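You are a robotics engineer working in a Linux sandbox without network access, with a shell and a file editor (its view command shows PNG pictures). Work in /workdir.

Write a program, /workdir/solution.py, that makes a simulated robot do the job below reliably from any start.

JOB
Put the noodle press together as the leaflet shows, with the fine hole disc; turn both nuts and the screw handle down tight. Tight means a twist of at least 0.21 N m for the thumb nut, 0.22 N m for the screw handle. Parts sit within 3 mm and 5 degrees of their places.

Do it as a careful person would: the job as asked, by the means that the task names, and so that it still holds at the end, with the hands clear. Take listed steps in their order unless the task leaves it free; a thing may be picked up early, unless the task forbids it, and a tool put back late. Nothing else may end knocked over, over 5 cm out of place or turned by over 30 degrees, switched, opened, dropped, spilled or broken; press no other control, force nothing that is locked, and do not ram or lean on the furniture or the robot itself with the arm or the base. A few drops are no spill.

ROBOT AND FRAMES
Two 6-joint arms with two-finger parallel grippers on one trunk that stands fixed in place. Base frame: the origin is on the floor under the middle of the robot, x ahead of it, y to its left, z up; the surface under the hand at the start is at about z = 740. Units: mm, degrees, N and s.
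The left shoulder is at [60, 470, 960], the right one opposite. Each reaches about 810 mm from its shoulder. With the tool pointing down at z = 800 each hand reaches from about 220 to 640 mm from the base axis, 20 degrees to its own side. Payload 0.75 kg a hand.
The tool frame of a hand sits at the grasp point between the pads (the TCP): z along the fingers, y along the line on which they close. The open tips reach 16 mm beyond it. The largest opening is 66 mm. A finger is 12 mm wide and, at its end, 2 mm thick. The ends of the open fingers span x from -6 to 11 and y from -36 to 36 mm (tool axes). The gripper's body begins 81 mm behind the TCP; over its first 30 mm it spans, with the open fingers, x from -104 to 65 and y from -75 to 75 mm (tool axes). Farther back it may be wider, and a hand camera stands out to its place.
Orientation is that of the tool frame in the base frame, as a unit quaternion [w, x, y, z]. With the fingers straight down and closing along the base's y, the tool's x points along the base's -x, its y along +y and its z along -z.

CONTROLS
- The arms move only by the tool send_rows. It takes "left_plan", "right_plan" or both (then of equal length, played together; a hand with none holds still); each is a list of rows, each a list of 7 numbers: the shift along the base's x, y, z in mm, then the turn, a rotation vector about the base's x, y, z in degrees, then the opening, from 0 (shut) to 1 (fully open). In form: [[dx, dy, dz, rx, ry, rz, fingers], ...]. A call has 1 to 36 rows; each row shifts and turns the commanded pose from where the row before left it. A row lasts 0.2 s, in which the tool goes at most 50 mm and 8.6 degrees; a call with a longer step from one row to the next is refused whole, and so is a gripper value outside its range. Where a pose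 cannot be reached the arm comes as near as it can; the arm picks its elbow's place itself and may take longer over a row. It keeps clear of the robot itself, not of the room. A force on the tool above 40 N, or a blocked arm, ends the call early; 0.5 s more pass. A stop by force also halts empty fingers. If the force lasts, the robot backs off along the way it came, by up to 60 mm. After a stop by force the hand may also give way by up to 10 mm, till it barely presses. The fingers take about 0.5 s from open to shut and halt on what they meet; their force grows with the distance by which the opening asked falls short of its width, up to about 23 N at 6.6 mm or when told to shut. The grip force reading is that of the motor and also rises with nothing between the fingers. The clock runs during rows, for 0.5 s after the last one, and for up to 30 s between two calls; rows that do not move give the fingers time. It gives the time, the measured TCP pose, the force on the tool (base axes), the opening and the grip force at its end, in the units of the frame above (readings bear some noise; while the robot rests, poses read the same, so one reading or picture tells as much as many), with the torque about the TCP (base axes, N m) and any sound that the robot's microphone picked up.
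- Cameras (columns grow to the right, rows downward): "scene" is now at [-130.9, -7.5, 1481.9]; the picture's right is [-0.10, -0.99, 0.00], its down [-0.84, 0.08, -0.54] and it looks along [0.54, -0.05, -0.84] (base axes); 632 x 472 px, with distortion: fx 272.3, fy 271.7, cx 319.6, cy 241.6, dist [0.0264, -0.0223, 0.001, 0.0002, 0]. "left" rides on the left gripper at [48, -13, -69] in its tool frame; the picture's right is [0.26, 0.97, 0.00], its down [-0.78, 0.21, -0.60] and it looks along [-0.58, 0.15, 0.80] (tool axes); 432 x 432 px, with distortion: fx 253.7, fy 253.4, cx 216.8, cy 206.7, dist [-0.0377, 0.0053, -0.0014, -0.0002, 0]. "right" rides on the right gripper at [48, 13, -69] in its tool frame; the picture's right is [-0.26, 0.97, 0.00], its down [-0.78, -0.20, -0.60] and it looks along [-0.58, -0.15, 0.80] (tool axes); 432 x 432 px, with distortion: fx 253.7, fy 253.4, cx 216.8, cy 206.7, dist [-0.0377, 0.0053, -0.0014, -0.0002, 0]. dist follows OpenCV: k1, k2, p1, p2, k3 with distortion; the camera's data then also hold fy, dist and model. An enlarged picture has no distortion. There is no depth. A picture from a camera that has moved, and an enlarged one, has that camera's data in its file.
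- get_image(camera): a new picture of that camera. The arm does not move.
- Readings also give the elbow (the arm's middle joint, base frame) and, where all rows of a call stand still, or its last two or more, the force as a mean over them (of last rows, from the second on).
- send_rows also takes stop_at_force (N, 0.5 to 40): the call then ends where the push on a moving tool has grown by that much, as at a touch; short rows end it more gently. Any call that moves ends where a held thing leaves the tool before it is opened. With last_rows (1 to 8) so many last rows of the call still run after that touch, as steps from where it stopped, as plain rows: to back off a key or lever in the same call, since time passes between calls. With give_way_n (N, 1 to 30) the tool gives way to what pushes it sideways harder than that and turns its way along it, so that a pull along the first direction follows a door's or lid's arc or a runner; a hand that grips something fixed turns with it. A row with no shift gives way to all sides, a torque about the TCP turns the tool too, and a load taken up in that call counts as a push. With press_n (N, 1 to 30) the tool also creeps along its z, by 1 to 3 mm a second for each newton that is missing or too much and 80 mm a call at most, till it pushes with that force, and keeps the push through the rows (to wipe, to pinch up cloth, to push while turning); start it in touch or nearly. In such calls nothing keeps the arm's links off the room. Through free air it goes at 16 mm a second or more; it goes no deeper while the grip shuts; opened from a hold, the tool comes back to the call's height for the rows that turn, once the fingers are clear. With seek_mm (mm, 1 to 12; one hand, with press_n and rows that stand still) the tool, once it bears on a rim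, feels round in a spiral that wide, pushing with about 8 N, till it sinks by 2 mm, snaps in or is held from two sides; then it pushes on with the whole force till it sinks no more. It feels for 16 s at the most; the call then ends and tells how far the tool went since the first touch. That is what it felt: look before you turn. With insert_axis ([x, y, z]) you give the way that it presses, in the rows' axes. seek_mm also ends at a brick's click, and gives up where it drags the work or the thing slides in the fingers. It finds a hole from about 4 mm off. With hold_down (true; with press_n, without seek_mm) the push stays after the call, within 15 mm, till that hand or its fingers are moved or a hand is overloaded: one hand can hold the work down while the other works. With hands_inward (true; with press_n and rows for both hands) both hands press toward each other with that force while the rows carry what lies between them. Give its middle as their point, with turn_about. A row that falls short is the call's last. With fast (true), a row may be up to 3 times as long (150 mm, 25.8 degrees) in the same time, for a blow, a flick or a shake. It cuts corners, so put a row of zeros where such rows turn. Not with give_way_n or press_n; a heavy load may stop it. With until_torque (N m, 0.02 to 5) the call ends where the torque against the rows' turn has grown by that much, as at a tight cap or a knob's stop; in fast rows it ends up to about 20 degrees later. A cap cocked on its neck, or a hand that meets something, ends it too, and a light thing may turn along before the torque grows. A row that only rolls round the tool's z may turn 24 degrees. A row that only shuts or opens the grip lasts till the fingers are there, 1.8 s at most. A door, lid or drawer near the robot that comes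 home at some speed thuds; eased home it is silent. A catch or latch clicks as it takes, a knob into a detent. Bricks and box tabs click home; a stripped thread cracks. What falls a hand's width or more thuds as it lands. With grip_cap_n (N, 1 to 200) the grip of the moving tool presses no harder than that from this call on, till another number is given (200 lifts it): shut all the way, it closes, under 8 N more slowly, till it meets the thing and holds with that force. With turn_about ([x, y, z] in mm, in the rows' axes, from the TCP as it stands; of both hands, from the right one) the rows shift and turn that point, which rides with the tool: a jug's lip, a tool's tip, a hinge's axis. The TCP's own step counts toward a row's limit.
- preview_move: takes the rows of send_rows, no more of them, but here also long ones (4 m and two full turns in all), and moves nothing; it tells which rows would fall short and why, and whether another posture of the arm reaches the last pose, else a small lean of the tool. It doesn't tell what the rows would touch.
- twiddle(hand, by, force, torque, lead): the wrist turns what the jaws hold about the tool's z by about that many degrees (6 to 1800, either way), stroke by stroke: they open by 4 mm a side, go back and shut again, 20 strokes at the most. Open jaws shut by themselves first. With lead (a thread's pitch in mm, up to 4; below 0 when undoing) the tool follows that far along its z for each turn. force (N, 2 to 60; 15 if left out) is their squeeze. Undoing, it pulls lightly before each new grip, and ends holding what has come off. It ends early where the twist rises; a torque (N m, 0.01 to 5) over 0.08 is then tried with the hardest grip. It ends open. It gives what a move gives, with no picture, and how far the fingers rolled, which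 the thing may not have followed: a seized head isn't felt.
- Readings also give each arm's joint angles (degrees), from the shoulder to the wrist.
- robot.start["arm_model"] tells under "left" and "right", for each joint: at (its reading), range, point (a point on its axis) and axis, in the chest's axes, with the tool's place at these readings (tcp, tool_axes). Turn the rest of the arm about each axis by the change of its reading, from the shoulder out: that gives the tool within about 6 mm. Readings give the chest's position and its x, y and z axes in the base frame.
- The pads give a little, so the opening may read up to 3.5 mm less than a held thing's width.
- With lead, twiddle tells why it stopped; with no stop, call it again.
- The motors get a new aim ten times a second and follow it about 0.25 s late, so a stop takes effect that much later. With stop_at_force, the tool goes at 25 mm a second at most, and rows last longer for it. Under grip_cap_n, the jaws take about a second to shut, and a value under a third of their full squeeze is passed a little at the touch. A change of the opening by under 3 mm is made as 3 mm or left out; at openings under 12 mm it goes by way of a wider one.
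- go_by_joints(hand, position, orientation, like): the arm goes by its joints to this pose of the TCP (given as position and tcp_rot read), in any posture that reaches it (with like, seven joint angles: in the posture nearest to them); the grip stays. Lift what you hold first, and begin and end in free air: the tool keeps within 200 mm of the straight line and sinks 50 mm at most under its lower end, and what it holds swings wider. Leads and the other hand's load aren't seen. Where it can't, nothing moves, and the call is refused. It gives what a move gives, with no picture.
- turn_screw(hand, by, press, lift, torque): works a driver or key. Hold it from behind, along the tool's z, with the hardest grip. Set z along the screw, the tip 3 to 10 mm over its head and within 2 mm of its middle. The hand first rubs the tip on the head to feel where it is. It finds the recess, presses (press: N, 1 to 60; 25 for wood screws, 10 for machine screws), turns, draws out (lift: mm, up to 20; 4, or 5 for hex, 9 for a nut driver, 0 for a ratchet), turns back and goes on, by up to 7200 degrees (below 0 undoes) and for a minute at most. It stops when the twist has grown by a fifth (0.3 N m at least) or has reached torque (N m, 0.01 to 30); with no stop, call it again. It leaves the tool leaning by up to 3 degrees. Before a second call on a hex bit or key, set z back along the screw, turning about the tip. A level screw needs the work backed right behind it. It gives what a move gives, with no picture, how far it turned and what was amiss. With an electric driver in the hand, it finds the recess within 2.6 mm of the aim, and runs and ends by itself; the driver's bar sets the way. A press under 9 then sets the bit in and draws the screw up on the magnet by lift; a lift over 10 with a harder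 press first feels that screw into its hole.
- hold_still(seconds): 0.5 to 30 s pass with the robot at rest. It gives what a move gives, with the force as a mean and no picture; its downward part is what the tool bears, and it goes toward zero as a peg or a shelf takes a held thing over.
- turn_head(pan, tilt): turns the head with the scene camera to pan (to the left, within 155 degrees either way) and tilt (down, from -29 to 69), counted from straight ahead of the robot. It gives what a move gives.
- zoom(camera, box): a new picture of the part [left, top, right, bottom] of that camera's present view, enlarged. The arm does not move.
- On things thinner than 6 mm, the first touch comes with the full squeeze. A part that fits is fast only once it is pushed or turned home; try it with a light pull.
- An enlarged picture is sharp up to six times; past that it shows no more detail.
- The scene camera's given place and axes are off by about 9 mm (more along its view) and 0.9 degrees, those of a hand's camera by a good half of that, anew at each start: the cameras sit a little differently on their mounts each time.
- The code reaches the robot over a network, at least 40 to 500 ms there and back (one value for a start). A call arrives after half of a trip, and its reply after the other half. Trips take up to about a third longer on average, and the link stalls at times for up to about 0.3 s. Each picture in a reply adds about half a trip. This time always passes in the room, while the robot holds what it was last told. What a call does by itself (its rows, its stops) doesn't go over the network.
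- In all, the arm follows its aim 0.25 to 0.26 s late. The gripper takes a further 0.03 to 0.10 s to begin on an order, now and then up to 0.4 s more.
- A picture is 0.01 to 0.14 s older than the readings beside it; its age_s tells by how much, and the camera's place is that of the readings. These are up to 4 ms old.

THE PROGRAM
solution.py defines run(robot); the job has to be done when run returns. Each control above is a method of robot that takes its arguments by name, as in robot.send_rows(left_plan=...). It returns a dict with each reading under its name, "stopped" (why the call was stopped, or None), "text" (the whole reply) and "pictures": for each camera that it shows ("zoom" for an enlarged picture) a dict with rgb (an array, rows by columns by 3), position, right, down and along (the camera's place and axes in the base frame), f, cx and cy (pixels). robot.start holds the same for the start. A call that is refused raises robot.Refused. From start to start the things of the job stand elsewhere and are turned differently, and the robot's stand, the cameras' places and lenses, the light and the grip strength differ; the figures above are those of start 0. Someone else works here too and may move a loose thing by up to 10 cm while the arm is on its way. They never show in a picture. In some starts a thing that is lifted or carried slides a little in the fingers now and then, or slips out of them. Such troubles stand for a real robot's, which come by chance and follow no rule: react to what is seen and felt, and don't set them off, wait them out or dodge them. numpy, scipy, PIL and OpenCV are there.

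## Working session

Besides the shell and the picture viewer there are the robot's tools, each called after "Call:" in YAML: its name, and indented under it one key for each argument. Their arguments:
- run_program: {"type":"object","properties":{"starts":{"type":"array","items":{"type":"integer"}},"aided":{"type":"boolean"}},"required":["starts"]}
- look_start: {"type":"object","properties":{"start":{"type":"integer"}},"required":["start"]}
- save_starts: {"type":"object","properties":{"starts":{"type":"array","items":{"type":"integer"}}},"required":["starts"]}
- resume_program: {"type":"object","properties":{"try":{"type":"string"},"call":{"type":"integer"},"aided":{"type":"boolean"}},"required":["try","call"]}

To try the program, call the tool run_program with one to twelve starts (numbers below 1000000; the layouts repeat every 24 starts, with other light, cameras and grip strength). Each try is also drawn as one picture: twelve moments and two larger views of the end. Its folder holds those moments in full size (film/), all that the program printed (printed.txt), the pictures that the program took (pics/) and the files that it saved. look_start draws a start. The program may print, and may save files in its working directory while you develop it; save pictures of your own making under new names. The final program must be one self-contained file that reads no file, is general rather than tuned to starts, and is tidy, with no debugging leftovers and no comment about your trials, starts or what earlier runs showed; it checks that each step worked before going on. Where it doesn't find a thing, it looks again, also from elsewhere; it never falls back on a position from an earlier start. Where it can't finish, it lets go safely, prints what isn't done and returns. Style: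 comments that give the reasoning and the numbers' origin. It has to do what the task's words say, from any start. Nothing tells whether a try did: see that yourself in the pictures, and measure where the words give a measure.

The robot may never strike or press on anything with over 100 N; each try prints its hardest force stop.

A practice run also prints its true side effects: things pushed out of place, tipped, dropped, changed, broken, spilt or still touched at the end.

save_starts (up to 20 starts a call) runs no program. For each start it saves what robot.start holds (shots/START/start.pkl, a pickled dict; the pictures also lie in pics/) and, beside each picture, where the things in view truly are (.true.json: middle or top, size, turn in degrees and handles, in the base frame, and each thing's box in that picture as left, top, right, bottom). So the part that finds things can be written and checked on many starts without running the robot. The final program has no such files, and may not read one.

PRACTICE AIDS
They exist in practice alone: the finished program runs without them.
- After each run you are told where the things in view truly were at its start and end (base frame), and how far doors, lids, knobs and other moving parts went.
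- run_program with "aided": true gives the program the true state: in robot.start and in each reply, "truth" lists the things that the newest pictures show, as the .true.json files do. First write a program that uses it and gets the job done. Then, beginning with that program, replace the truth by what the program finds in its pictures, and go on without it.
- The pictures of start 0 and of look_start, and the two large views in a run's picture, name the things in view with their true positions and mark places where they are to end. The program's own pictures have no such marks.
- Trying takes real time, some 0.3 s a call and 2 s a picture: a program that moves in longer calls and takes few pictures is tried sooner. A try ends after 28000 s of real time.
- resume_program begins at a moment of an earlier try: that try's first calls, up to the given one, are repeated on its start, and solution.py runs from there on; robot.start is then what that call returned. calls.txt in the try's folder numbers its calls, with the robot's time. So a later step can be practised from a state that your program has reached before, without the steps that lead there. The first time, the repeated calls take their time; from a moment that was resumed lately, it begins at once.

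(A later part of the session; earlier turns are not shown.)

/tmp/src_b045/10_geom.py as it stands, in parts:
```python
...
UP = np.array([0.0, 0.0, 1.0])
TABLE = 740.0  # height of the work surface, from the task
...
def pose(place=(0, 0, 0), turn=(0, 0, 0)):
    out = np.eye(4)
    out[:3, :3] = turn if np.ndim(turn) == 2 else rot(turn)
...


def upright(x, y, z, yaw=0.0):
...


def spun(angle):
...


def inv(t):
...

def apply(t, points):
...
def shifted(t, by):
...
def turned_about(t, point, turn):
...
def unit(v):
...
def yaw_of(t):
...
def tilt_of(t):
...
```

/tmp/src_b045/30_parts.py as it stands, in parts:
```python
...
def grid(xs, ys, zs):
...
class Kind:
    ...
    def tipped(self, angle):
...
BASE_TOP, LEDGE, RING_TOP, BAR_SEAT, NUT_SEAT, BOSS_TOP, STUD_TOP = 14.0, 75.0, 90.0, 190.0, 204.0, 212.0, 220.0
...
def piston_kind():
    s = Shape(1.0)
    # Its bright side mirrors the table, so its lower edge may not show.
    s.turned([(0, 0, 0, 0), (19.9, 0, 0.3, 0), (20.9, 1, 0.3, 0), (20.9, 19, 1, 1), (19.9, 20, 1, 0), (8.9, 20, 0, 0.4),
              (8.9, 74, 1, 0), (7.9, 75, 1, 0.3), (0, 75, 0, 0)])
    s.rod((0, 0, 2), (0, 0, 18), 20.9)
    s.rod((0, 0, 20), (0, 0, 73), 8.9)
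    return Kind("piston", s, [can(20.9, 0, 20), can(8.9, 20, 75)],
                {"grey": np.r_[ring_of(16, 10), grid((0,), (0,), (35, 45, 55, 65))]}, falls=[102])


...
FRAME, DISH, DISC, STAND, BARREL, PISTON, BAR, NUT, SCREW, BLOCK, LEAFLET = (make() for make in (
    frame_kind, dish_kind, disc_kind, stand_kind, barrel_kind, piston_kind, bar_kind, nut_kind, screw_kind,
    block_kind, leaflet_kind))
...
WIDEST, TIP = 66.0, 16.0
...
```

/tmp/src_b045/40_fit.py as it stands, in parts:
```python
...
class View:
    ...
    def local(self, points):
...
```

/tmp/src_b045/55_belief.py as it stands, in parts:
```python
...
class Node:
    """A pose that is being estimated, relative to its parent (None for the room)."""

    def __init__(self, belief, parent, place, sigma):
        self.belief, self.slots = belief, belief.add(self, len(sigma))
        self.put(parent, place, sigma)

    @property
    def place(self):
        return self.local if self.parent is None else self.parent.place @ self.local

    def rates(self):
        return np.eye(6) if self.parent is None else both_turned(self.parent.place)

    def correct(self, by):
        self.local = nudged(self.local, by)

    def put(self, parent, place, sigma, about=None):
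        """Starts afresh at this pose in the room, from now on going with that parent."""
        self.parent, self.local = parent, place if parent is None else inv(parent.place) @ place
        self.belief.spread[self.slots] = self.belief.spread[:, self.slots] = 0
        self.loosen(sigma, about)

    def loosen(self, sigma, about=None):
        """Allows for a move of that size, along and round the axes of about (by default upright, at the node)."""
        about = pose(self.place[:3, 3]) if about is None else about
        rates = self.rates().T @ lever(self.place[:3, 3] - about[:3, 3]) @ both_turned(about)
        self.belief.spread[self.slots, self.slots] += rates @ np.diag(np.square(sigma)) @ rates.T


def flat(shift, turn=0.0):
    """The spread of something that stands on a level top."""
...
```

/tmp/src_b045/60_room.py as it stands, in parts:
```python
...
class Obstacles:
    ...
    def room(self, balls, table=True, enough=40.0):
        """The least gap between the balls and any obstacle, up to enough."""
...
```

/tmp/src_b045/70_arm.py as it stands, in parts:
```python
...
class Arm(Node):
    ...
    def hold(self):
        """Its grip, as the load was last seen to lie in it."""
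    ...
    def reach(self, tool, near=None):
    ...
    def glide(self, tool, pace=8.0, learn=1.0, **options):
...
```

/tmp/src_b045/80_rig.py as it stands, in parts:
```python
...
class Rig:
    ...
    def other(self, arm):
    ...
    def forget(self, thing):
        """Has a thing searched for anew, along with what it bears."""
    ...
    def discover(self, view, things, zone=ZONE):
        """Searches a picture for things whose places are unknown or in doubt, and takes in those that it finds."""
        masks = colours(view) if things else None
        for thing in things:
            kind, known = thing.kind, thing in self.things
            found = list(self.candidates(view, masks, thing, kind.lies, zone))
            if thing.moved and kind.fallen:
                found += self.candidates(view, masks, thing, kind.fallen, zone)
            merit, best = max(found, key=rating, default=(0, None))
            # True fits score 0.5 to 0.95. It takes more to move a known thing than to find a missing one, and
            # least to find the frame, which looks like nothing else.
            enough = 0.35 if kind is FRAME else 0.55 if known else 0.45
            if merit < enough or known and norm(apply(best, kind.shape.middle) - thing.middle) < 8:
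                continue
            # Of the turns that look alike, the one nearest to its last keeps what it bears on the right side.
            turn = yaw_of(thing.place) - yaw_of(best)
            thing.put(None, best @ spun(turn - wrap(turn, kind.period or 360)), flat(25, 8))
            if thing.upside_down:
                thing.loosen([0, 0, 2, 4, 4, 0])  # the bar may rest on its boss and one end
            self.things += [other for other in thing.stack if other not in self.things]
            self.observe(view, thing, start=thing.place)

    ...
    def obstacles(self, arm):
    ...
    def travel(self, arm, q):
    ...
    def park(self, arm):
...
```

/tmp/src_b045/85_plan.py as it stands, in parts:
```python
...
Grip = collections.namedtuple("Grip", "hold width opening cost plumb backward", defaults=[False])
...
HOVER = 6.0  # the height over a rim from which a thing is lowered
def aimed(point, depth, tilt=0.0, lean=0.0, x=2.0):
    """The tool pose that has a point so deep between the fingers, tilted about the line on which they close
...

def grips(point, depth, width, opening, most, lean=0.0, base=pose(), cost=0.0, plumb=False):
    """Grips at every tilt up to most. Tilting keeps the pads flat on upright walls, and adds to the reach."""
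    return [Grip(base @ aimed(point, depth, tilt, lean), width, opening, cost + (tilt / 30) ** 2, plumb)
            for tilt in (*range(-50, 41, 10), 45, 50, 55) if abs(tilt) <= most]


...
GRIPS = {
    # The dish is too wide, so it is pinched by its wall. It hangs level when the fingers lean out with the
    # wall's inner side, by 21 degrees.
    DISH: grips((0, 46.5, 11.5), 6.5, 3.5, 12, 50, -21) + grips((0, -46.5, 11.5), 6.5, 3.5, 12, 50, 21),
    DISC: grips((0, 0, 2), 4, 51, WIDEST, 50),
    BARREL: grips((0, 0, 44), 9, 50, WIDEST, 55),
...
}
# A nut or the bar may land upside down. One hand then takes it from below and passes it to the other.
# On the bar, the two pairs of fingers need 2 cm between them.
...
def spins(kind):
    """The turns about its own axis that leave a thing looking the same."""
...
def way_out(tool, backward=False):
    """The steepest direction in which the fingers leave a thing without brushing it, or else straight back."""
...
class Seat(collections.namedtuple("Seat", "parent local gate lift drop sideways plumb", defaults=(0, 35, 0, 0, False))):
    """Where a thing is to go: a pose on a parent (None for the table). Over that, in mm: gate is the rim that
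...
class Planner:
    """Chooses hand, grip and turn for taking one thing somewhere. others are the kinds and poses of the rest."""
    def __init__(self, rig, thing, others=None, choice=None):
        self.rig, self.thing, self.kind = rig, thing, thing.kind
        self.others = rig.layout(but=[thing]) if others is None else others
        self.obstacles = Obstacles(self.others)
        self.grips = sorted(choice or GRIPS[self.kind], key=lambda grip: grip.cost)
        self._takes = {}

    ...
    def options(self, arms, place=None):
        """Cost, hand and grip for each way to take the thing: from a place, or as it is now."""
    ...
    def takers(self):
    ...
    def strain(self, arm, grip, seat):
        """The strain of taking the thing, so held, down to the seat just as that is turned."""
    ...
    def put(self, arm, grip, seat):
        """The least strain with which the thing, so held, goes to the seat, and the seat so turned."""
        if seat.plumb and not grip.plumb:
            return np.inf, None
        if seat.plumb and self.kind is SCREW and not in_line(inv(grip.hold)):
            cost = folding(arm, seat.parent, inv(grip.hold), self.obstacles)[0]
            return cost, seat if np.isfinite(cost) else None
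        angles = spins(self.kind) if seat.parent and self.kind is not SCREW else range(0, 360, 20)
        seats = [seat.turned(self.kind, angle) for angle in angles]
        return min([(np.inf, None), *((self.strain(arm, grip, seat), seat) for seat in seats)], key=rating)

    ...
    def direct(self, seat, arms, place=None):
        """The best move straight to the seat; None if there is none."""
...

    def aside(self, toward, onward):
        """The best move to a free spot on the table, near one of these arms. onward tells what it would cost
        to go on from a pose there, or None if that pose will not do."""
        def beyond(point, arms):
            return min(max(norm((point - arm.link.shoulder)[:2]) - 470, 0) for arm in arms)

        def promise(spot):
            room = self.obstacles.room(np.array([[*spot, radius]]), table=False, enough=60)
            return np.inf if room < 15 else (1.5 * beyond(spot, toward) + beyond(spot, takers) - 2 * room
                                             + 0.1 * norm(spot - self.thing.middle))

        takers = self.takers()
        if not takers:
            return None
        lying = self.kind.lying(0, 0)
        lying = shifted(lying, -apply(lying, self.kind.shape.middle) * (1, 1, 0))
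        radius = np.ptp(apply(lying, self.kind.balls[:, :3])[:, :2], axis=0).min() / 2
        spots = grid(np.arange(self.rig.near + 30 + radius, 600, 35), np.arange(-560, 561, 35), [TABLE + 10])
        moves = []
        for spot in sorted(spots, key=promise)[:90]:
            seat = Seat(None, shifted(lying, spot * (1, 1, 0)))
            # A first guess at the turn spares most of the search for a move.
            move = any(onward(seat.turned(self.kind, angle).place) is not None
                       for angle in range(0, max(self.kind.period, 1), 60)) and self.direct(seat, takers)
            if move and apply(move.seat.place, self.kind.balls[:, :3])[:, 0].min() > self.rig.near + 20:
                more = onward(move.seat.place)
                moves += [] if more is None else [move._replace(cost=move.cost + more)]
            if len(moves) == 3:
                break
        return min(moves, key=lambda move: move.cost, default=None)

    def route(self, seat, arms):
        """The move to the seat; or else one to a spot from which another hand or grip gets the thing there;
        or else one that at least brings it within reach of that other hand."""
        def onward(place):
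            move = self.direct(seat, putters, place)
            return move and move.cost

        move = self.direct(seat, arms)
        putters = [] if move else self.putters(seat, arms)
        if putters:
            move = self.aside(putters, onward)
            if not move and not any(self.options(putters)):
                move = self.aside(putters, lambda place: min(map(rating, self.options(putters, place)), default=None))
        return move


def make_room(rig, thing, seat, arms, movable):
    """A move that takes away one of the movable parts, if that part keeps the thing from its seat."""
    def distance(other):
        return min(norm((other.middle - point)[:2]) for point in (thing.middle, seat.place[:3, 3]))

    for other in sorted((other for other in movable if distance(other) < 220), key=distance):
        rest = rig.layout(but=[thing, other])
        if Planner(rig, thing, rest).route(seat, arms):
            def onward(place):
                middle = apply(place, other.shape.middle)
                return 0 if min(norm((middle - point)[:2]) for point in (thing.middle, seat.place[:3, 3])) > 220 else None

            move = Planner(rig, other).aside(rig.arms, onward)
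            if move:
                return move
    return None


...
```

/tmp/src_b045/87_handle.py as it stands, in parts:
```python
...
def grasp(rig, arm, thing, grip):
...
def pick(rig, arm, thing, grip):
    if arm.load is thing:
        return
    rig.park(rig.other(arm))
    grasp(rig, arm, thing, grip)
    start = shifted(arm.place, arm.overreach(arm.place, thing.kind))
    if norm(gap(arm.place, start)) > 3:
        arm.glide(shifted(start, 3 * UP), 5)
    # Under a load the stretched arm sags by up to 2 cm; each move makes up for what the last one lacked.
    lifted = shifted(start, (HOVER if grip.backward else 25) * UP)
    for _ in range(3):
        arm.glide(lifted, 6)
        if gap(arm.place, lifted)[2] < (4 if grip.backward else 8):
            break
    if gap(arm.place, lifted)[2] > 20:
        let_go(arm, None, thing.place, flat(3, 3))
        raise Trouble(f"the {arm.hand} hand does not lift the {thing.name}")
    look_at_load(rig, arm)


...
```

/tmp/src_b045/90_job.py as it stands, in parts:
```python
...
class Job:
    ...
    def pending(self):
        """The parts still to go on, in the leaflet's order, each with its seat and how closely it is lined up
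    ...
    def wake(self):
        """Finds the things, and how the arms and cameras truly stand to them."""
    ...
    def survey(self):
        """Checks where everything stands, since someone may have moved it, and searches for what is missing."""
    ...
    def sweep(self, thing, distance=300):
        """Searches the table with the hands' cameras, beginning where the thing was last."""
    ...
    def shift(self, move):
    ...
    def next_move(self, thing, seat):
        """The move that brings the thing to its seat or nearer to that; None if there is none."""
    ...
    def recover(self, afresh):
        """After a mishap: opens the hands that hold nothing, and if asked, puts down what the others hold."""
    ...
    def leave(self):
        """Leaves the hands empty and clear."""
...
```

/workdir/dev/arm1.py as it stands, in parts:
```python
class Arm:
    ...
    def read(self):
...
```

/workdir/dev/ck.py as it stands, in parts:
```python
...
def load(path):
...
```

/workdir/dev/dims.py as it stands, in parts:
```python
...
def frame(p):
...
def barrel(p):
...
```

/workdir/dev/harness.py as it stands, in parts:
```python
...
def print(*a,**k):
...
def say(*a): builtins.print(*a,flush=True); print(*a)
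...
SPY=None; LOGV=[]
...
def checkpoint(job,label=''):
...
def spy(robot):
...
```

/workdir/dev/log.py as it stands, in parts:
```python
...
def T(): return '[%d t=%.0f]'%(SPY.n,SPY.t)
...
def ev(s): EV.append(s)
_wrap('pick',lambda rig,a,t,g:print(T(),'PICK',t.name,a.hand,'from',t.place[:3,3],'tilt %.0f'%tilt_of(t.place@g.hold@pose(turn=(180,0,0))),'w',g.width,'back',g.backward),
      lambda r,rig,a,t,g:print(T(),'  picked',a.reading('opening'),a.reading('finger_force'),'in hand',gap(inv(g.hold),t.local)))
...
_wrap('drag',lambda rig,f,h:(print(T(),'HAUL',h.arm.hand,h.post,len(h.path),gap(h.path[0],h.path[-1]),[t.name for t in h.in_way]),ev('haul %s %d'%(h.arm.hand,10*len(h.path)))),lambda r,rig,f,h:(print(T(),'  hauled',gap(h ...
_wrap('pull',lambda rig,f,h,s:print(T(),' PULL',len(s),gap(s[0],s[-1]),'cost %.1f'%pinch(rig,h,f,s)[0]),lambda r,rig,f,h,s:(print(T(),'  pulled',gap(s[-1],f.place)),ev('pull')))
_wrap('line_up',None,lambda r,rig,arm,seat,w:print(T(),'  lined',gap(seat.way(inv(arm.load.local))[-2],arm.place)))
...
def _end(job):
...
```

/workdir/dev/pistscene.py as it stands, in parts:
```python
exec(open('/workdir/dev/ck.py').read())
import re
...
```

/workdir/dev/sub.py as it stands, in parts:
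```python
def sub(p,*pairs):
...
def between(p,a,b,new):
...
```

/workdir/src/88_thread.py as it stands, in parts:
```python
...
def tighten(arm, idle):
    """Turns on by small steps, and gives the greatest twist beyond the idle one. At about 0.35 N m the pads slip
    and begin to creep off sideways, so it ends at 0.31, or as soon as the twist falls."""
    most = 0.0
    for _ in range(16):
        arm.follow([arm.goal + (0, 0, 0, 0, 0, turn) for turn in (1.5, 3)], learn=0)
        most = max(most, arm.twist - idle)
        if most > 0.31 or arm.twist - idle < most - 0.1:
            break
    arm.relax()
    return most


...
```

```bash
cd /workdir; cat > /tmp/e2.py <<'EOF'
exec(open('dev/sub.py').read())
sub('src/30_parts.py','''falls=[102])''','''falls=[90, 102])''')
sub('src/55_belief.py',
'''    @property
    def outline(self):''',
'''    @property
    def toppled(self):
        """Whether it has fallen on its side."""
        return bool(self.kind.fallen) and self.parent is None and abs(self.local[2, 2]) < 0.4

    @property
    def outline(self):''')
sub('src/80_rig.py',
'''            if thing.upside_down:
                thing.loosen([0, 0, 2, 4, 4, 0])  # the bar may rest on its boss and one end
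''',
'''            if thing.upside_down or thing.toppled:
                thing.loosen([0, 0, 3, 5, 5, 0])  # what has fallen may rest aslant
''')
sub('src/85_plan.py',
'''def grips(point, depth, width, opening, most, lean=0.0, base=pose(), cost=0.0, plumb=False):
    """Grips at every tilt up to most. Tilting keeps the pads flat on upright walls, and adds to the reach."""
    return [Grip(base @ aimed(point, depth, tilt, lean), width, opening, cost + (tilt / 30) ** 2, plumb)
            for tilt in (*range(-50, 41, 10), 45, 50, 55) if abs(tilt) <= most]
''',
'''def grips(point, depth, width, opening, most, lean=0.0, base=pose(), cost=0.0, plumb=False, least=0):
    """Grips at every tilt from least to most. Tilting keeps the pads flat on upright walls, and adds to the reach."""
    return [Grip(base @ aimed(point, depth, tilt, lean), width, opening, cost + (tilt / 30) ** 2, plumb)
            for tilt in (*range(-60, 81, 10), 45, 55) if least <= abs(tilt) <= most]
''',
'''# A nut or the bar may land upside down.''',
'''# What has toppled is stood up by a grip that is nearly level once it stands. A shallow one will do where it lies
# on something. Where there is no room for these, it is first moved as it lies, by a grip from its side.
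RIGHTING = {BARREL: grips((0, 0, 44), 9, 50, WIDEST, 70, least=60),
            PISTON: [grip for z, depth, cost in ((50, 9, 0), (65, 9, 1), (50, 4.5, 3), (65, 4.5, 4))
                     for grip in grips((0, 0, z), depth, 17.8, 36, 80, cost=cost, least=50)]}
FROM_SIDE = {kind: [grip for z, width in spots for turn in (0, 180)
                    for grip in grips((0, 0, 0), 6, width, width + 16, 40, base=pose((0, 0, z), (0, 90, 0)) @ spun(turn))]
             for kind, spots in ((BARREL, [(30, 50)]), (PISTON, [(10, 41.8), (40, 17.8)]), (NUT, [(10, 29.7)]))}
# A nut or the bar may land upside down.''',
'''        self.grips = sorted(choice or GRIPS[self.kind], key=lambda grip: grip.cost)
''',
'''        choice = choice or GRIPS[self.kind] + RIGHTING.get(self.kind, []) * thing.toppled
        self.grips = sorted(choice, key=lambda grip: grip.cost)
''',
'''        angles = spins(self.kind) if seat.parent and self.kind is not SCREW else range(0, 360, 20)
''',
'''        if seat.parent and self.kind in RIGHTING and tilt_of(grip.hold) < 122:
            return np.inf, None  # from a nearly level hand, the camera does not see into the seat
        angles = spins(self.kind) if seat.parent and self.kind is not SCREW else range(0, 360, 20)
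''',
'''    def aside(self, toward, onward):
        """The best move to a free spot on the table, near one of these arms. onward tells what it would cost
        to go on from a pose there, or None if that pose will not do."""
''',
'''    def aside(self, toward, onward, lying=None):
        """The best move to a free spot on the table, near one of these arms. onward tells what it would cost
        to go on from a pose there, or None if that pose will not do. Unless told how it is to lie, the thing is
        put the right way up."""
''',
'''        takers = self.takers()
        if not takers:
            return None
        lying = self.kind.lying(0, 0)
''',
'''        takers = self.takers()
        if not takers and self.thing.toppled and lying is None:
            lying = shifted(self.thing.place, (TABLE - self.thing.outline[:, 2].min()) * UP)
            return Planner(self.rig, self.thing, self.others, FROM_SIDE[self.kind]).aside(toward, onward, lying)
        if not takers:
            return None
        period, lying = (self.kind.period, self.kind.lying(0, 0)) if lying is None else (360, lying)
''',
'''for angle in range(0, max(self.kind.period, 1), 60)) and''','''for angle in range(0, max(period, 1), 60)) and''',
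'''            if not move and not any(self.options(putters)):
''','''            if not move and (self.thing.toppled or not any(self.options(putters))):
''')
sub('src/87_handle.py',
'''    rig.park(rig.other(arm))
    grasp(rig, arm, thing, grip)
    start =''','''    # What has toppled is held off its middle, so it is lifted till it would hang free if it swung.
    height = HOVER if grip.backward else 60 if thing.toppled else 25
    rig.park(rig.other(arm))
    grasp(rig, arm, thing, grip)
    start =''',
'''    lifted = shifted(start, (HOVER if grip.backward else 25) * UP)
''','''    lifted = shifted(start, height * UP)
''')
sub('src/88_thread.py',
'''    """Turns on by small steps, and gives the greatest twist beyond the idle one. At about 0.35 N m the pads slip
    and begin to creep off sideways, so it ends at 0.31, or as soon as the twist falls."""
    most = 0.0
    for _ in range(16):
''','''    """Turns on by small steps, and gives the greatest twist beyond the idle one. At about 0.35 N m the pads slip
    and begin to creep off sideways, so it ends at 0.31, or when the twist falls. Under 0.24 a fall only means
    that they pass over one of a nut's ribs."""
    most = 0.0
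    for _ in range(12):
''',
'''        if most > 0.31 or arm.twist - idle < most - 0.1:
''','''        if most > 0.31 or most > max(0.24, arm.twist - idle + 0.1):
''')
EOF
python3 /tmp/e2.py && grep -n "def tilt_of" -A4 src/10_geom.py; ls runs/045_start147/ck_* runs/045_start148/ck_* | tr '\n' ' '
cat > /tmp/t1.py <<'EOF'
exec(open('/workdir/dev/ck.py').read())
for p in ('045_start147/ck_457.pkl','045_start148/ck_87.pkl','045_start148/ck_260.pkl'):
    job=load(p); rig=job.rig; t=job.piston
    seat=[s for s in job.pending() if s[0] is t][0][1]
    if job.barrel.parent is None: job.barrel.put(job.frame,job.frame.place@pose((0,0,LEDGE+3)),flat(1))
    if '148' in p:
        t.local=turned_about(t.place,apply(t.place,(0,0,15)),16*unit(np.cross(t.place[:3,2],UP)))
    print(p,t.toppled,t.middle,t.place[:3,2],tilt_of(t.place))
    for k in range(4):
        t0=time.time(); m=job.next_move(t,seat)
        if not m: print('  none %.0fs'%(time.time()-t0)); break
        print('  %.0fs'%(time.time()-t0),m.thing.name,m.arm.hand,'cost %.1f'%m.cost,'hold',m.grip.hold[:3,3],'rel tilt %.0f'%(180-tilt_of(m.grip.hold)),'take tilt %.0f'%(180-tilt_of(m.thing.place@m.grip.hold)),'to',m.seat.place[:3,3],'tilt %.0f'%tilt_of(m.seat.place))
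        m.thing.put(m.seat.parent,m.seat.place,flat(1))
        if m.seat.parent: break
EOF
python3 /tmp/t1.py
```

```text
90:def tilt_of(t):
91-    return norm(swing(t[:3, 2], UP))
92-
93-
94-def gap(a, b):
runs/045_start147/ck_146.pkl runs/045_start147/ck_168.pkl runs/045_start147/ck_212.pkl runs/045_start147/ck_305.pkl runs/045_start147/ck_348.pkl runs/045_start147/ck_390.pkl runs/045_start147/ck_426.pkl runs/045_start147/ck_457.pkl runs/045_start147/ck_480.pkl runs/045_start147/ck_503.pkl runs/045_start147/ck_524.pkl runs/045_start147/ck_547.pkl runs/045_start147/ck_56.pkl runs/045_start147/ck_568.pkl runs/045_start147/ck_589.pkl runs/045_start147/ck_610.pkl runs/045_start147/ck_631.pkl runs/045_start147/ck_652.pkl runs/045_start147/ck_673.pkl runs/045_start148/ck_110.pkl runs/045_start148/ck_164.pkl runs/045_start148/ck_211.pkl runs/045_start148/ck_260.pkl runs/045_start148/ck_289.pkl runs/045_start148/ck_316.pkl runs/045_start148/ck_343.pkl runs/045_start148/ck_364.pkl runs/045_start148/ck_385.pkl runs/045_start148/ck_406.pkl runs/045_start148/ck_433.pkl runs/045_start148/ck_462.pkl runs/045_start148/ck_485.pkl runs/045_start148/ck_508.pkl runs/045_start148/ck_529.pkl runs/045_start148/ck_56.pkl runs/045_start148/ck_87.pkl 045_start147/ck_457.pkl True [306.8  -0.5 758. ] [-0.6 -0.8 -0.2] 102.00707256081145Traceback (most recent call last):
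  File "/tmp/t1.py", line 10, in <module>
    t0=time.time(); m=job.next_move(t,seat)
                      ~~~~~~~~~~~~~^^^^^^^^
  File "/workdir/src/90_job.py", line 160, in next_move
    return Planner(self.rig, thing).route(seat, arms) or make_room(self.rig, thing, seat, arms, self.movable(but=thing))
           ~~~~~~~^^^^^^^^^^^^^^^^^
  File "/workdir/src/85_plan.py", line 144, in __init__
    choice = choice or GRIPS[self.kind] + RIGHTING.get(self.kind, []) * thing.toppled
                                          ~~~~~~~~~~~~~~~~~~~~~~~~~~~~^~~~~~~~~~~~~~~
TypeError: can't multiply sequence by non-int of type 'numpy.bool'
```

```bash
cd /workdir; cat > /tmp/e3.py <<'EOF'
exec(open('dev/sub.py').read())
sub('src/85_plan.py','''GRIPS[self.kind] + RIGHTING.get(self.kind, []) * thing.toppled''','''GRIPS[self.kind] + (RIGHTING.get(self.kind, []) if thing.toppled else [])''')
EOF
python3 /tmp/e3.py; python3 /tmp/t1.py
```

```text
045_start147/ck_457.pkl True [306.8  -0.5 758. ] [-0.6 -0.8 -0.2] 102.00707256081145
  67s piston right cost 16.0 hold [ 0. 10.  8.] rel tilt 90 take tilt 12 to [505.1 -73.  764.6] tilt 102
  0s piston left cost 14.2 hold [ 0.  10.1 70.9] rel tilt 50 take tilt 52 to [447.7 226.  819.1] tilt 0
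045_start148/ck_87.pkl True [304.8  17.7 762.6] [-0.   1.   0.1] 85.99863997123985
  1s piston left cost 13.3 hold [ 0.   7.5 73.9] rel tilt 50 take tilt 36 to [480.6  -0.6 818. ] tilt 0
045_start148/ck_260.pkl True [304.8  18.2 762.7] [-0.   1.   0.1] 85.9815059642368
  1s piston left cost 13.2 hold [ 0.   7.5 73.9] rel tilt 50 take tilt 36 to [480.4  -1.6 818.8] tilt 0
```

```bash
cd /workdir; cat > /tmp/e4.py <<'EOF'
exec(open('dev/sub.py').read())
sub('src/85_plan.py',
'''        takers = self.takers()
        if not takers and self.thing.toppled and lying is None:
            lying = shifted(self.thing.place, (TABLE - self.thing.outline[:, 2].min()) * UP)
            return Planner(self.rig, self.thing, self.others, FROM_SIDE[self.kind]).aside(toward, onward, lying)
        if not takers:
''','''        takers = self.takers()
        if not takers:
''')
between('src/85_plan.py','    def route(self, seat, arms):','def make_room',
'''    def route(self, seat, arms):
        """The move to the seat; or else one to a spot from which another hand or grip gets the thing there;
        or else one that at least brings it within reach of that other hand, if need be as it lies."""
        def onward(place):
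            move = self.direct(seat, putters, place)
            return move and move.cost

        def taken(place):
            return min(map(rating, self.options(putters, place)), default=None)

        thing, move = self.thing, self.direct(seat, arms)
        putters = [] if move else self.putters(seat, arms)
        if putters:
            move = self.aside(putters, onward)
            if not move and (thing.toppled or not any(self.options(putters))):
                move = self.aside(putters, taken)
            if not move and thing.toppled:
                lying = shifted(thing.place, (TABLE - thing.outline[:, 2].min()) * UP)
                move = Planner(self.rig, thing, self.others, FROM_SIDE[self.kind]).aside(putters, taken, lying)
        return move


''')
EOF
python3 /tmp/e4.py; sed -n '/def route/,/^def make_room/p' src/85_plan.py | tail -8; python3 /tmp/t1.py
cat > dev/expL.py <<'EOF'
def topple(job,t,k):
    rig=job.rig; r=np.random.default_rng(int(abs(rig.last['left_position'][0]*1000))+k)
    _,A,g=min(Planner(rig,t).options(rig.arms),key=rating)
    pick(rig,A,t,g)
    P=Planner(rig,t); opts=[]
    for spot in grid(np.arange(rig.near+110,560,40),np.arange(-440,441,40),[TABLE]):
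        if P.obstacles.room(np.array([[*spot+10*UP,0]]),table=False,enough=200)>45:
            for yaw in range(0,360,30):
                s=Seat(None,upright(*spot,yaw)@t.kind.tipped(58)); c=P.strain(A,A.hold,s)
                if c<4: opts.append((r.random(),s))
    c,s=min(opts,key=rating); print('topple at',s.place[:3,3],yaw_of(s.place))
    way=s.way(inv(t.local)); rig.travel(A,A.reach(way[0])); A.glide(shifted(way[-1],5*UP),8)
    A.load=None; A.grip(WIDEST); A.glide(shifted(A.place,50*way_out(A.place,True)),8); rig.forget(t); rig.park(A)
def run(robot):
    job=Job(spy(robot)); rig=job.rig
    try:
        job.wake()
        for k,t in enumerate((job.piston,job.piston,job.barrel,job.piston)):
            for _ in range(2):
                try: job.recover(True); job.survey(); topple(job,t,k); break
                except Trouble as e: say('topple failed',e)
            seat=Seat(job.frame, pose((0, 0, LEDGE + 3)), 12, 50) if t is job.barrel else Seat(job.barrel,pose(),60,25)
            for j in range(5):
                try:
                    job.recover(False); job.survey(); checkpoint(job,'toppled')
                    if t not in rig.things: say('MISSING'); job.sweep(t)
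                    say(T(),t.name,'toppled',t.toppled,t.middle,t.place[:3,2],[(x['centre'],x.get('tilt')) for x in SPY.now if t.name in x['name']])
                    if t.parent is None and not t.toppled: break
                    P=Planner(rig,t); taken=lambda place: min(map(rating, P.options(rig.arms, place)), default=None)
                    m=None if k==1 and j==0 else P.aside(rig.arms,taken)
                    if not m:
                        lying = shifted(t.place, (TABLE - t.outline[:, 2].min()) * UP)
                        m=Planner(rig,t,None,FROM_SIDE[t.kind]).aside(rig.arms,taken,lying)
                    if not m: say('NO MOVE'); break
                    say('   ',m.arm.hand,'cost %.1f'%m.cost,'hold',m.grip.hold[:3,3],'rel tilt %.0f'%(180-tilt_of(m.grip.hold)),'take tilt %.0f'%(180-tilt_of(m.thing.place@m.grip.hold)),'to',m.seat.place[:3,3],'tilt %.0f'%tilt_of(m.seat.place))
                    job.shift(m)
                except Trouble as e: say('failed',e)
        job.leave()
    except Exception:
        say(traceback.format_exc()); checkpoint(job,'CRASH')
    finally: _end(job)
EOF
tools/build.sh dev/harness.py dev/log.py dev/expL.py
```

```text
                move = self.aside(putters, taken)
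            if not move and thing.toppled:
                lying = shifted(thing.place, (TABLE - thing.outline[:, 2].min()) * UP)
                move = Planner(self.rig, thing, self.others, FROM_SIDE[self.kind]).aside(putters, taken, lying)
        return move


def make_room(rig, thing, seat, arms, movable):
045_start147/ck_457.pkl True [306.8  -0.5 758. ] [-0.6 -0.8 -0.2] 102.00707256081145
  2s piston left cost 6.7 hold [ 0. 10. 12.] rel tilt 90 take tilt 12 to [303.8 423.  764.6] tilt 102
  4s piston left cost 9.4 hold [ 0.   5.1 55.2] rel tilt 60 take tilt 42 to [356.9 420.  740. ] tilt 0
  1s piston left cost 2.7 hold [ 2.8  1.6 71.5] rel tilt 10 take tilt 10 to [447.7 226.  819.1] tilt 0
045_start148/ck_87.pkl True [304.8  17.7 762.6] [-0.   1.   0.1] 85.99863997123985
  1s piston left cost 13.3 hold [ 0.   7.5 73.9] rel tilt 50 take tilt 36 to [480.6  -0.6 818. ] tilt 0
045_start148/ck_260.pkl True [304.8  18.2 762.7] [-0.   1.   0.1] 85.9815059642368
  1s piston left cost 13.2 hold [ 0.   7.5 73.9] rel tilt 50 take tilt 36 to [480.4  -1.6 818.8] tilt 0
3156 lines
```

Call:
run_program:
  starts: [152,153,154,155,146,149]
  aided: true

```text
start 152: the program ran to its end; ended at 568 s after 451 calls; force stops 0; side effects: none; picture: runs/046_start152/film.png
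truly, at the start (base frame, mm): press frame middle [469.0, 40.0, 850.0], turned -112.0 degrees; catch dish middle [478.0, 424.0, 748.0], turned -123.0 degrees; fine hole disc middle [305.0, 291.0, 753.0], turned -91.0 degrees; press barrel middle [455.0, 256.0, 770.0], turned 177.0 degrees; press piston middle [524.0, -154.0, 777.0], turned -167.0 degrees; cross bar middle [528.0, -400.0, 751.0], turned -153.0 degrees; thumb nut middle [346.0, -171.0, 748.0], turned 15.0 degrees; thumb nut middle [371.0, -362.0, 748.0], turned -34.0 degrees; screw handle middle [464.0, -249.0, 752.0], turned -1.0 degrees; star disc middle [300.0, 190.0, 753.0], turned -90.0 degrees; noodle press leaflet middle [729.0, -12.0, 873.0], turned -98.0 degrees
truly, at the end (base frame, mm): press frame middle [469.0, 40.0, 850.0], turned -112.0 degrees; catch dish middle [478.0, 424.0, 748.0], turned -123.0 degrees; fine hole disc middle [305.0, 291.0, 753.0], turned -91.0 degrees; press barrel middle [413.0, 244.0, 770.0], turned -138.0 degrees; press piston middle [273.0, -102.0, 777.0], turned 95.0 degrees; cross bar middle [528.0, -400.0, 751.0], turned -153.0 degrees; thumb nut middle [346.0, -171.0, 748.0], turned 15.0 degrees; thumb nut middle [371.0, -362.0, 748.0], turned -34.0 degrees; screw handle middle [464.0, -249.0, 752.0], turned -1.0 degrees
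[89 t=98] piston toppled True [339.9 -68.2 757.4] [ 0.5 -0.8 -0.2] [([342.0, -71.0, 757.0], 103)]
    right cost 7.6 hold [-0.   6.6 53. ] rel tilt 50 take tilt 53 to [ 270.9 -105.   740. ] tilt 0
[127 t=165] piston toppled False [ 270.8 -104.   771.5] [0. 0. 1.] [([270.0, -104.0, 777.0], 0)]
[179 t=216] piston toppled True [ 386.  -415.   757.3] [ 0.5  0.8 -0.2] [([388.0, -408.0, 757.0], 103)]
    right cost 7.0 hold [ 0. 10. 12.] rel tilt 90 take tilt 14 to [ 321.1 -489.3  766.6] tilt 104
[216 t=280] piston toppled True [ 351.6 -491.6  759.1] [ 1.  -0.  -0.2] [([357.0, -490.0, 757.0], 103)]
    right cost 7.6 hold [ 0.   5.1 55.2] rel tilt 60 take tilt 44 to [ 375.9 -490.   740. ] tilt 0
[253 t=330] piston toppled False [ 378.5 -490.4  771.5] [-0.  0.  1.] [([377.0, -489.0, 777.0], 0)]
[299 t=363] barrel toppled True [432.6 174.9 766.7] [-0.9 -0.5  0. ] [([433.0, 175.0, 765.0], 90)]
    left cost 7.3 hold [-0.9  5.2 49.1] rel tilt 30 take tilt 60 to [414.4 245.  740. ] tilt 0
failed a thing slipped out of the fingers
[327 t=397] barrel toppled True [436.4 175.1 766.4] [-0.8 -0.6  0. ] [([437.0, 175.0, 765.0], 90)]
    left cost 6.9 hold [-0.9  5.2 49.1] rel tilt 30 take tilt 60 to [414.4 245.  740. ] tilt 0
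[365 t=452] barrel toppled False [413.  244.2 770. ] [ 0. -0.  1.] [([413.0, 244.0, 770.0], 0)]
[413 t=492] piston toppled True [ 340.8 -241.   758.7] [-1.  -0.1 -0.1] [([336.0, -242.0, 757.0], 103)]
    right cost 10.3 hold [ 0.   7.1 51.8] rel tilt 60 take tilt 35 to [ 270.9 -105.   740. ] tilt 0
[451 t=566] piston toppled False [ 273.2 -101.8  771.5] [0. 0. 1.] [([273.0, -102.0, 777.0], 0)]
lay piston; lay piston; lay piston; !310 a thing slipped out of the fingers; lay barrel; lay piston
[451 t=566] END cpu 160 rss 292 pending ['dish', 'disc', 'barrel', 'piston', 'bar', 'first nut', 'second nut', 'screw']

start 153: the program ran to its end; ended at 502 s after 309 calls; force stops 0; side effects: none; picture: runs/046_start153/film.png
truly, at the start (base frame, mm): press frame middle [514.0, 57.0, 850.0], turned -57.0 degrees; catch dish middle [483.0, 297.0, 748.0], turned 82.0 degrees; fine hole disc middle [350.0, 290.0, 753.0], turned -90.0 degrees; press barrel middle [607.0, 240.0, 770.0], turned -119.0 degrees; press piston middle [319.0, -102.0, 777.0], turned -174.0 degrees; cross bar middle [534.0, -236.0, 751.0], turned -99.0 degrees; thumb nut middle [421.0, -231.0, 748.0], turned 79.0 degrees; thumb nut middle [623.0, -307.0, 748.0], turned 156.0 degrees; screw handle middle [426.0, -121.0, 752.0], turned -174.0 degrees; star disc middle [350.0, 190.0, 753.0], turned -90.0 degrees
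truly, at the end (base frame, mm): press frame middle [514.0, 57.0, 850.0], turned -57.0 degrees; catch dish middle [483.0, 297.0, 748.0], turned 82.0 degrees; fine hole disc middle [350.0, 290.0, 753.0], turned -90.0 degrees; press barrel middle [419.0, 546.0, 766.0], turned 93.0 degrees; press piston middle [496.0, 496.0, 777.0], turned -147.0 degrees; cross bar middle [534.0, -236.0, 751.0], turned -99.0 degrees; thumb nut middle [421.0, -231.0, 748.0], turned 79.0 degrees; thumb nut middle [623.0, -307.0, 748.0], turned 156.0 degrees; screw handle middle [426.0, -121.0, 752.0], turned -174.0 degrees
[88 t=114] piston toppled True [343.   48.3 758.2] [-1.  -0.  -0.2] [([341.0, 55.0, 757.0], 103)]
    left cost 10.8 hold [ 0.   7.1 51.8] rel tilt 60 take tilt 42 to [315.9  70.  740. ] tilt 0
[127 t=191] piston toppled False [319.7  68.6 771.5] [-0. -0.  1.] [([323.0, 75.0, 777.0], 0)]
[175 t=251] piston toppled True [479.1 422.3 757.6] [-0.5  0.8 -0.2] [([479.0, 433.0, 757.0], 103)]
    left cost 9.4 hold [0.  9.5 6.3] rel tilt 100 take tilt 4 to [532.4 446.8 766.4] tilt 104
[212 t=325] piston toppled True [505.2 453.9 759. ] [-0.9  0.3 -0.2] [([503.0, 462.0, 757.0], 102)]
    left cost 10.4 hold [-1.   5.8 54.3] rel tilt 70 take tilt 35 to [490.9 490.  740. ] tilt 0
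[250 t=385] piston toppled False [495.  490.4 771.5] [-0. -0.  1.] [([496.0, 496.0, 777.0], 0)]
topple failed the left hand cannot reach that far
topple failed there is no free way for the left hand
failed there is no free way for the left hand
failed there is no free way for the left hand
failed there is no free way for the left hand
failed there is no free way for the left hand
failed there is no free way for the left hand
topple failed there is no free way for the left hand
topple failed there is no free way for the left hand
failed there is no free way for the left hand
failed there is no free way for the left hand
failed there is no free way for the left hand
[309 t=496] piston toppled False [494.9 490.5 771.5] [-0. -0.  1.] [([496.0, 496.0, 777.0], 0)]
lay piston; lay piston; lay piston; !281 the left hand cannot reach that far; backout; !282 there is no free way for the left hand; backout; !283 there is no free way for the left hand; backout; !284 there is no free way for the left hand; backout; !285 there is no free way for the left hand; backout; !286 there is no free way for the left hand; backout; !287 there is no free way for the left hand; backout; !288 there is no free way for the left hand; backout; !289 there is no free way for the left hand; backout; !290 there is no free way for the left hand; backout; !291 there is no free way for the left hand; backout; !292 there is no free way for the left hand; backout
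[309 t=496] END cpu 104 rss 304 pending ['dish', 'disc', 'barrel', 'piston', 'bar', 'first nut', 'second nut', 'screw']

start 154: the program ran to its end; ended at 638 s after 427 calls; force stops 0; side effects: none; picture: runs/046_start154/film.png
truly, at the start (base frame, mm): press frame middle [474.0, -8.0, 850.0], turned -134.0 degrees; catch dish middle [573.0, 335.0, 748.0], turned -170.0 degrees; fine hole disc middle [346.0, 284.0, 753.0], turned -94.0 degrees; press barrel middle [489.0, 206.0, 770.0], turned 64.0 degrees; press piston middle [325.0, -208.0, 777.0], turned -7.0 degrees; cross bar middle [623.0, -364.0, 751.0], turned -3.0 degrees; thumb nut middle [318.0, -324.0, 748.0], turned -169.0 degrees; thumb nut middle [415.0, -238.0, 748.0], turned 94.0 degrees; screw handle middle [397.0, -302.0, 752.0], turned -151.0 degrees; star disc middle [350.0, 190.0, 753.0], turned -90.0 degrees; noodle press leaflet middle [742.0, 20.0, 873.0], turned -79.0 degrees
truly, at the end (base frame, mm): press frame middle [474.0, -8.0, 850.0], turned -134.0 degrees; catch dish middle [573.0, 335.0, 748.0], turned -170.0 degrees; fine hole disc middle [346.0, 284.0, 753.0], turned -94.0 degrees; press barrel middle [409.0, 389.0, 770.0], turned -167.0 degrees; press piston middle [488.0, -450.0, 777.0], turned 179.0 degrees; cross bar middle [623.0, -364.0, 751.0], turned -3.0 degrees; thumb nut middle [318.0, -324.0, 748.0], turned -169.0 degrees; thumb nut middle [415.0, -238.0, 748.0], turned 94.0 degrees; screw handle middle [397.0, -302.0, 752.0], turned -151.0 degrees
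[89 t=115] piston toppled True [ 494.5 -221.1  757.3] [-0.4 -0.9 -0.2] [([492.0, -220.0, 757.0], 103)]
    right cost 9.6 hold [ 0.   7.1 51.8] rel tilt 60 take tilt 44 to [ 479.9 -455.   740. ] tilt 0
[133 t=202] piston toppled False [ 483.  -453.3  771.5] [-0. -0.  1.] [([489.0, -447.0, 777.0], 0)]
[181 t=252] piston toppled True [ 408.1 -404.8  758.3] [ 0.1  1.  -0.2] [([414.0, -396.0, 757.0], 103)]
    right cost 6.7 hold [ 0. 10. 12.] rel tilt 90 take tilt 13 to [ 345.3 -456.2  765. ] tilt 103
[217 t=323] piston toppled True [ 376.1 -456.7  758.2] [ 1.   0.1 -0.2] [([387.0, -452.0, 757.0], 103)]
    right cost 7.2 hold [ 0.   5.1 55.2] rel tilt 60 take tilt 43 to [ 409.9 -455.   740. ] tilt 0
[255 t=381] piston toppled False [ 411.9 -453.1  771.5] [-0.  0.  1.] [([419.0, -448.0, 777.0], 0)]
[303 t=437] barrel toppled True [391.8 210.5 765.7] [-0.1  1.   0. ] [([388.0, 214.0, 765.0], 90)]
    left cost 6.8 hold [-0.9  5.2 49.1] rel tilt 30 take tilt 60 to [413.4 385.  740. ] tilt 0
[340 t=498] barrel toppled False [414.8 384.4 770. ] [-0.  0.  1.] [([409.0, 389.0, 770.0], 0)]
[388 t=547] piston toppled True [ 510.7 -230.6  757.9] [ 0.  -1.  -0.2] [([514.0, -229.0, 757.0], 103)]
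    right cost 6.6 hold [ 0.   6.6 53. ] rel tilt 50 take tilt 53 to [ 479.9 -455.   740. ] tilt 0
[427 t=632] piston toppled False [ 481.2 -455.7  771.5] [-0. -0.  1.] [([488.0, -450.0, 777.0], 0)]
lay piston; lay piston; lay piston; lay barrel; lay piston
[427 t=632] END cpu 153 rss 283 pending ['dish', 'disc', 'barrel', 'piston', 'bar', 'first nut', 'second nut', 'screw']

start 155: the program ran to its end; ended at 292 s after 177 calls; force stops 0; side effects: none; picture: runs/046_start155/film.png
truly, at the start (base frame, mm): press frame middle [465.0, 244.0, 850.0], turned -151.0 degrees; catch dish middle [545.0, 419.0, 748.0], turned 81.0 degrees; fine hole disc middle [300.0, 440.0, 753.0], turned -90.0 degrees; press barrel middle [377.0, 68.0, 770.0], turned 92.0 degrees; press piston middle [346.0, -277.0, 777.0], turned -156.0 degrees; cross bar middle [474.0, -224.0, 751.0], turned 124.0 degrees; thumb nut middle [503.0, -14.0, 748.0], turned 78.0 degrees; thumb nut middle [470.0, 89.0, 748.0], turned -151.0 degrees; screw handle middle [398.0, -42.0, 752.0], turned -59.0 degrees; star disc middle [300.0, 340.0, 753.0], turned -90.0 degrees; noodle press leaflet middle [740.0, 183.0, 873.0], turned -85.0 degrees
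truly, at the end (base frame, mm): press frame middle [465.0, 244.0, 850.0], turned -151.0 degrees; catch dish middle [545.0, 419.0, 748.0], turned 81.0 degrees; fine hole disc middle [300.0, 440.0, 753.0], turned -90.0 degrees; press barrel middle [377.0, 68.0, 770.0], turned 92.0 degrees; press piston middle [463.0, -370.0, 757.0], turned -37.0 degrees; cross bar middle [474.0, -224.0, 751.0], turned 124.0 degrees; thumb nut middle [503.0, -14.0, 748.0], turned 78.0 degrees; thumb nut middle [470.0, 89.0, 748.0], turned -151.0 degrees; screw handle middle [398.0, -42.0, 752.0], turned -59.0 degrees; star disc middle [300.0, 340.0, 753.0], turned -90.0 degrees
[90 t=132] piston toppled True [ 396.2 -422.   757.9] [-0.5 -0.9 -0.2] [([391.0, -428.0, 757.0], 103)]
    right cost 7.6 hold [ 1.2  7.8 52.7] rel tilt 50 take tilt 54 to [ 381.9 -420.   740. ] tilt 0
[129 t=216] piston toppled False [ 382.7 -420.4  771.5] [-0.  0.  1.] [([377.0, -424.0, 777.0], 0)]
topple failed the right hand cannot reach that far
Traceback (most recent call last):
  File "solution.py", line 3135, in run
    try: job.recover(True); job.survey(); topple(job,t,k); break
                                          ~~~~~~^^^^^^^^^
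  File "solution.py", line 3118, in topple
    _,A,g=min(Planner(rig,t).options(rig.arms),key=rating)
              ~~~~~~~~~~~~~~~~~~~~~~^^^^^^^^^^
  File "solution.py", line 1800, in options
    return [(0.0, holder, holder.hold)] * (holder in arms)
                          ^^^^^^^^^^^
  File "solution.py", line 1062, in hold
    return self.held._replace(hold=inv(self.load.local))
                                       ^^^^^^^^^^^^^^^
AttributeError: 'NoneType' object has no attribute 'local'

lay piston; !161 the right hand cannot reach that far
[177 t=282] END cpu 46 rss 279 pending ['dish', 'disc', 'barrel', 'piston', 'bar', 'first nut', 'second nut', 'screw']

start 146: the program ran to its end; ended at 656 s after 441 calls; force stops 0; side effects: none; picture: runs/046_start146/film.png
truly, at the start (base frame, mm): press frame middle [492.0, 72.0, 850.0], turned -56.0 degrees; catch dish middle [597.0, 384.0, 748.0], turned 99.0 degrees; fine hole disc middle [403.0, 335.0, 753.0], turned -95.0 degrees; press barrel middle [661.0, 207.0, 770.0], turned -179.0 degrees; press piston middle [445.0, -98.0, 777.0], turned 94.0 degrees; cross bar middle [619.0, -207.0, 751.0], turned -112.0 degrees; thumb nut middle [521.0, -314.0, 748.0], turned -154.0 degrees; thumb nut middle [649.0, 52.0, 748.0], turned -13.0 degrees; screw handle middle [335.0, -87.0, 752.0], turned 21.0 degrees; star disc middle [400.0, 240.0, 753.0], turned -90.0 degrees
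truly, at the end (base frame, mm): press frame middle [492.0, 72.0, 850.0], turned -56.0 degrees; catch dish middle [597.0, 384.0, 748.0], turned 99.0 degrees; fine hole disc middle [403.0, 335.0, 753.0], turned -95.0 degrees; press barrel middle [752.0, 202.0, 766.0], turned 153.0 degrees; press piston middle [459.0, -418.0, 777.0], turned -122.0 degrees; cross bar middle [619.0, -207.0, 751.0], turned -112.0 degrees; thumb nut middle [520.0, -315.0, 748.0], turned -155.0 degrees; thumb nut middle [649.0, 52.0, 748.0], turned -13.0 degrees; screw handle middle [335.0, -87.0, 752.0], turned 21.0 degrees; star disc middle [400.0, 240.0, 753.0], turned -90.0 degrees
[95 t=120] piston toppled True [ 496.1 -467.2  757.7] [ 0.3 -0.9 -0.2] [([498.0, -469.0, 757.0], 103)]
    right cost 6.7 hold [-0.   6.6 53. ] rel tilt 50 take tilt 53 to [ 492.9 -490.   740. ] tilt 0
[139 t=204] piston toppled False [ 494.1 -489.6  771.5] [ 0. -0.  1.] [([493.0, -487.0, 777.0], 0)]
[190 t=264] piston toppled True [505.3 -60.9 758.1] [-0.9  0.3 -0.2] [([497.0, -58.0, 757.0], 103)]
    right cost 8.0 hold [ 3.4  9.4 12. ] rel tilt 90 take tilt 23 to [ 404.7 -400.3  764.8] tilt 102
[228 t=348] piston toppled True [ 433.1 -419.5  758. ] [ 0.7 -0.6 -0.2] [([437.0, -421.0, 757.0], 103)]
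    right cost 6.0 hold [-0.   6.6 53. ] rel tilt 50 take tilt 52 to [ 422.9 -420.   740. ] tilt 0
[265 t=400] piston toppled False [ 424.  -419.   771.5] [0. 0. 1.] [([424.0, -417.0, 777.0], 0)]
[316 t=462] barrel toppled True [756.9 199.9 764.7] [0.5 0.9 0. ] [([752.0, 202.0, 766.0], 90)]
NO MOVE
[363 t=512] piston toppled True [ 552.8 -271.9  757.5] [ 0.1 -1.  -0.2] [([552.0, -274.0, 757.0], 103)]
    right cost 11.5 hold [-1.6  9.4  6.3] rel tilt 100 take tilt 10 to [ 523.3 -412.   766. ] tilt 103
[401 t=583] piston toppled True [ 498.  -420.1  758.7] [-0.9 -0.3 -0.2] [([494.0, -420.0, 757.0], 103)]
    right cost 10.6 hold [ 1.   5.8 54.3] rel tilt 70 take tilt 35 to [ 457.9 -420.   740. ] tilt 0
[441 t=652] piston toppled False [ 459.  -419.7  771.5] [0. 0. 1.] [([459.0, -418.0, 777.0], 0)]
lay piston; lay piston; lay piston; lay piston; lay piston
[441 t=652] END cpu 146 rss 305 pending ['dish', 'disc', 'barrel', 'piston', 'bar', 'first nut', 'second nut', 'screw']

start 149: the program ran to its end; ended at 187 s after 120 calls; force stops 0; side effects: none; picture: runs/046_start149/film.png
truly, at the start (base frame, mm): press frame middle [504.0, 248.0, 850.0], turned 4.0 degrees; catch dish middle [501.0, 454.0, 748.0], turned -2.0 degrees; fine hole disc middle [352.0, 489.0, 753.0], turned -84.0 degrees; press barrel middle [357.0, 291.0, 770.0], turned -90.0 degrees; press piston middle [466.0, 119.0, 777.0], turned 162.0 degrees; cross bar middle [567.0, -83.0, 751.0], turned -53.0 degrees; thumb nut middle [309.0, 210.0, 748.0], turned 83.0 degrees; thumb nut middle [357.0, -85.0, 748.0], turned 50.0 degrees; screw handle middle [339.0, -240.0, 752.0], turned -30.0 degrees; star disc middle [350.0, 390.0, 753.0], turned -90.0 degrees
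truly, at the end (base frame, mm): press frame middle [504.0, 248.0, 850.0], turned 4.0 degrees; catch dish middle [501.0, 454.0, 748.0], turned -2.0 degrees; fine hole disc middle [352.0, 489.0, 753.0], turned -84.0 degrees; press barrel middle [357.0, 291.0, 770.0], turned -90.0 degrees; press piston middle [452.0, 62.0, 757.0], turned 118.0 degrees; cross bar middle [567.0, -83.0, 751.0], turned -53.0 degrees; thumb nut middle [309.0, 210.0, 748.0], turned 83.0 degrees; thumb nut middle [357.0, -85.0, 748.0], turned 50.0 degrees; screw handle middle [339.0, -240.0, 752.0], turned -30.0 degrees; star disc middle [350.0, 390.0, 753.0], turned -90.0 degrees
[80 t=103] piston toppled True [465.4  78.8 757.9] [-0.7 -0.6 -0.2] [([464.0, 73.0, 757.0], 103)]
    right cost 7.4 hold [ 0.   6.6 53. ] rel tilt 50 take tilt 53 to [ 464.9 -245.   740. ] tilt 0
failed a thing slipped out of the fingers
[108 t=156] piston toppled True [775.2 473.8 757.9] [ 0.3 -0.9 -0.2] [([452.0, 62.0, 757.0], 103)]
NO MOVE
Traceback (most recent call last):
  File "solution.py", line 3135, in run
    try: job.recover(True); job.survey(); topple(job,t,k); break
                                          ~~~~~~^^^^^^^^^
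  File "solution.py", line 3118, in topple
    _,A,g=min(Planner(rig,t).options(rig.arms),key=rating)
          ~~~^^^^^^^^^^^^^^^^^^^^^^^^^^^^^^^^^^^^^^^^^^^^^
ValueError: min() iterable argument is empty

!94 a thing slipped out of the fingers
[120 t=156] END cpu 70 rss 249 pending ['dish', 'disc', 'barrel', 'piston', 'bar', 'first nut', 'second nut', 'screw']
```

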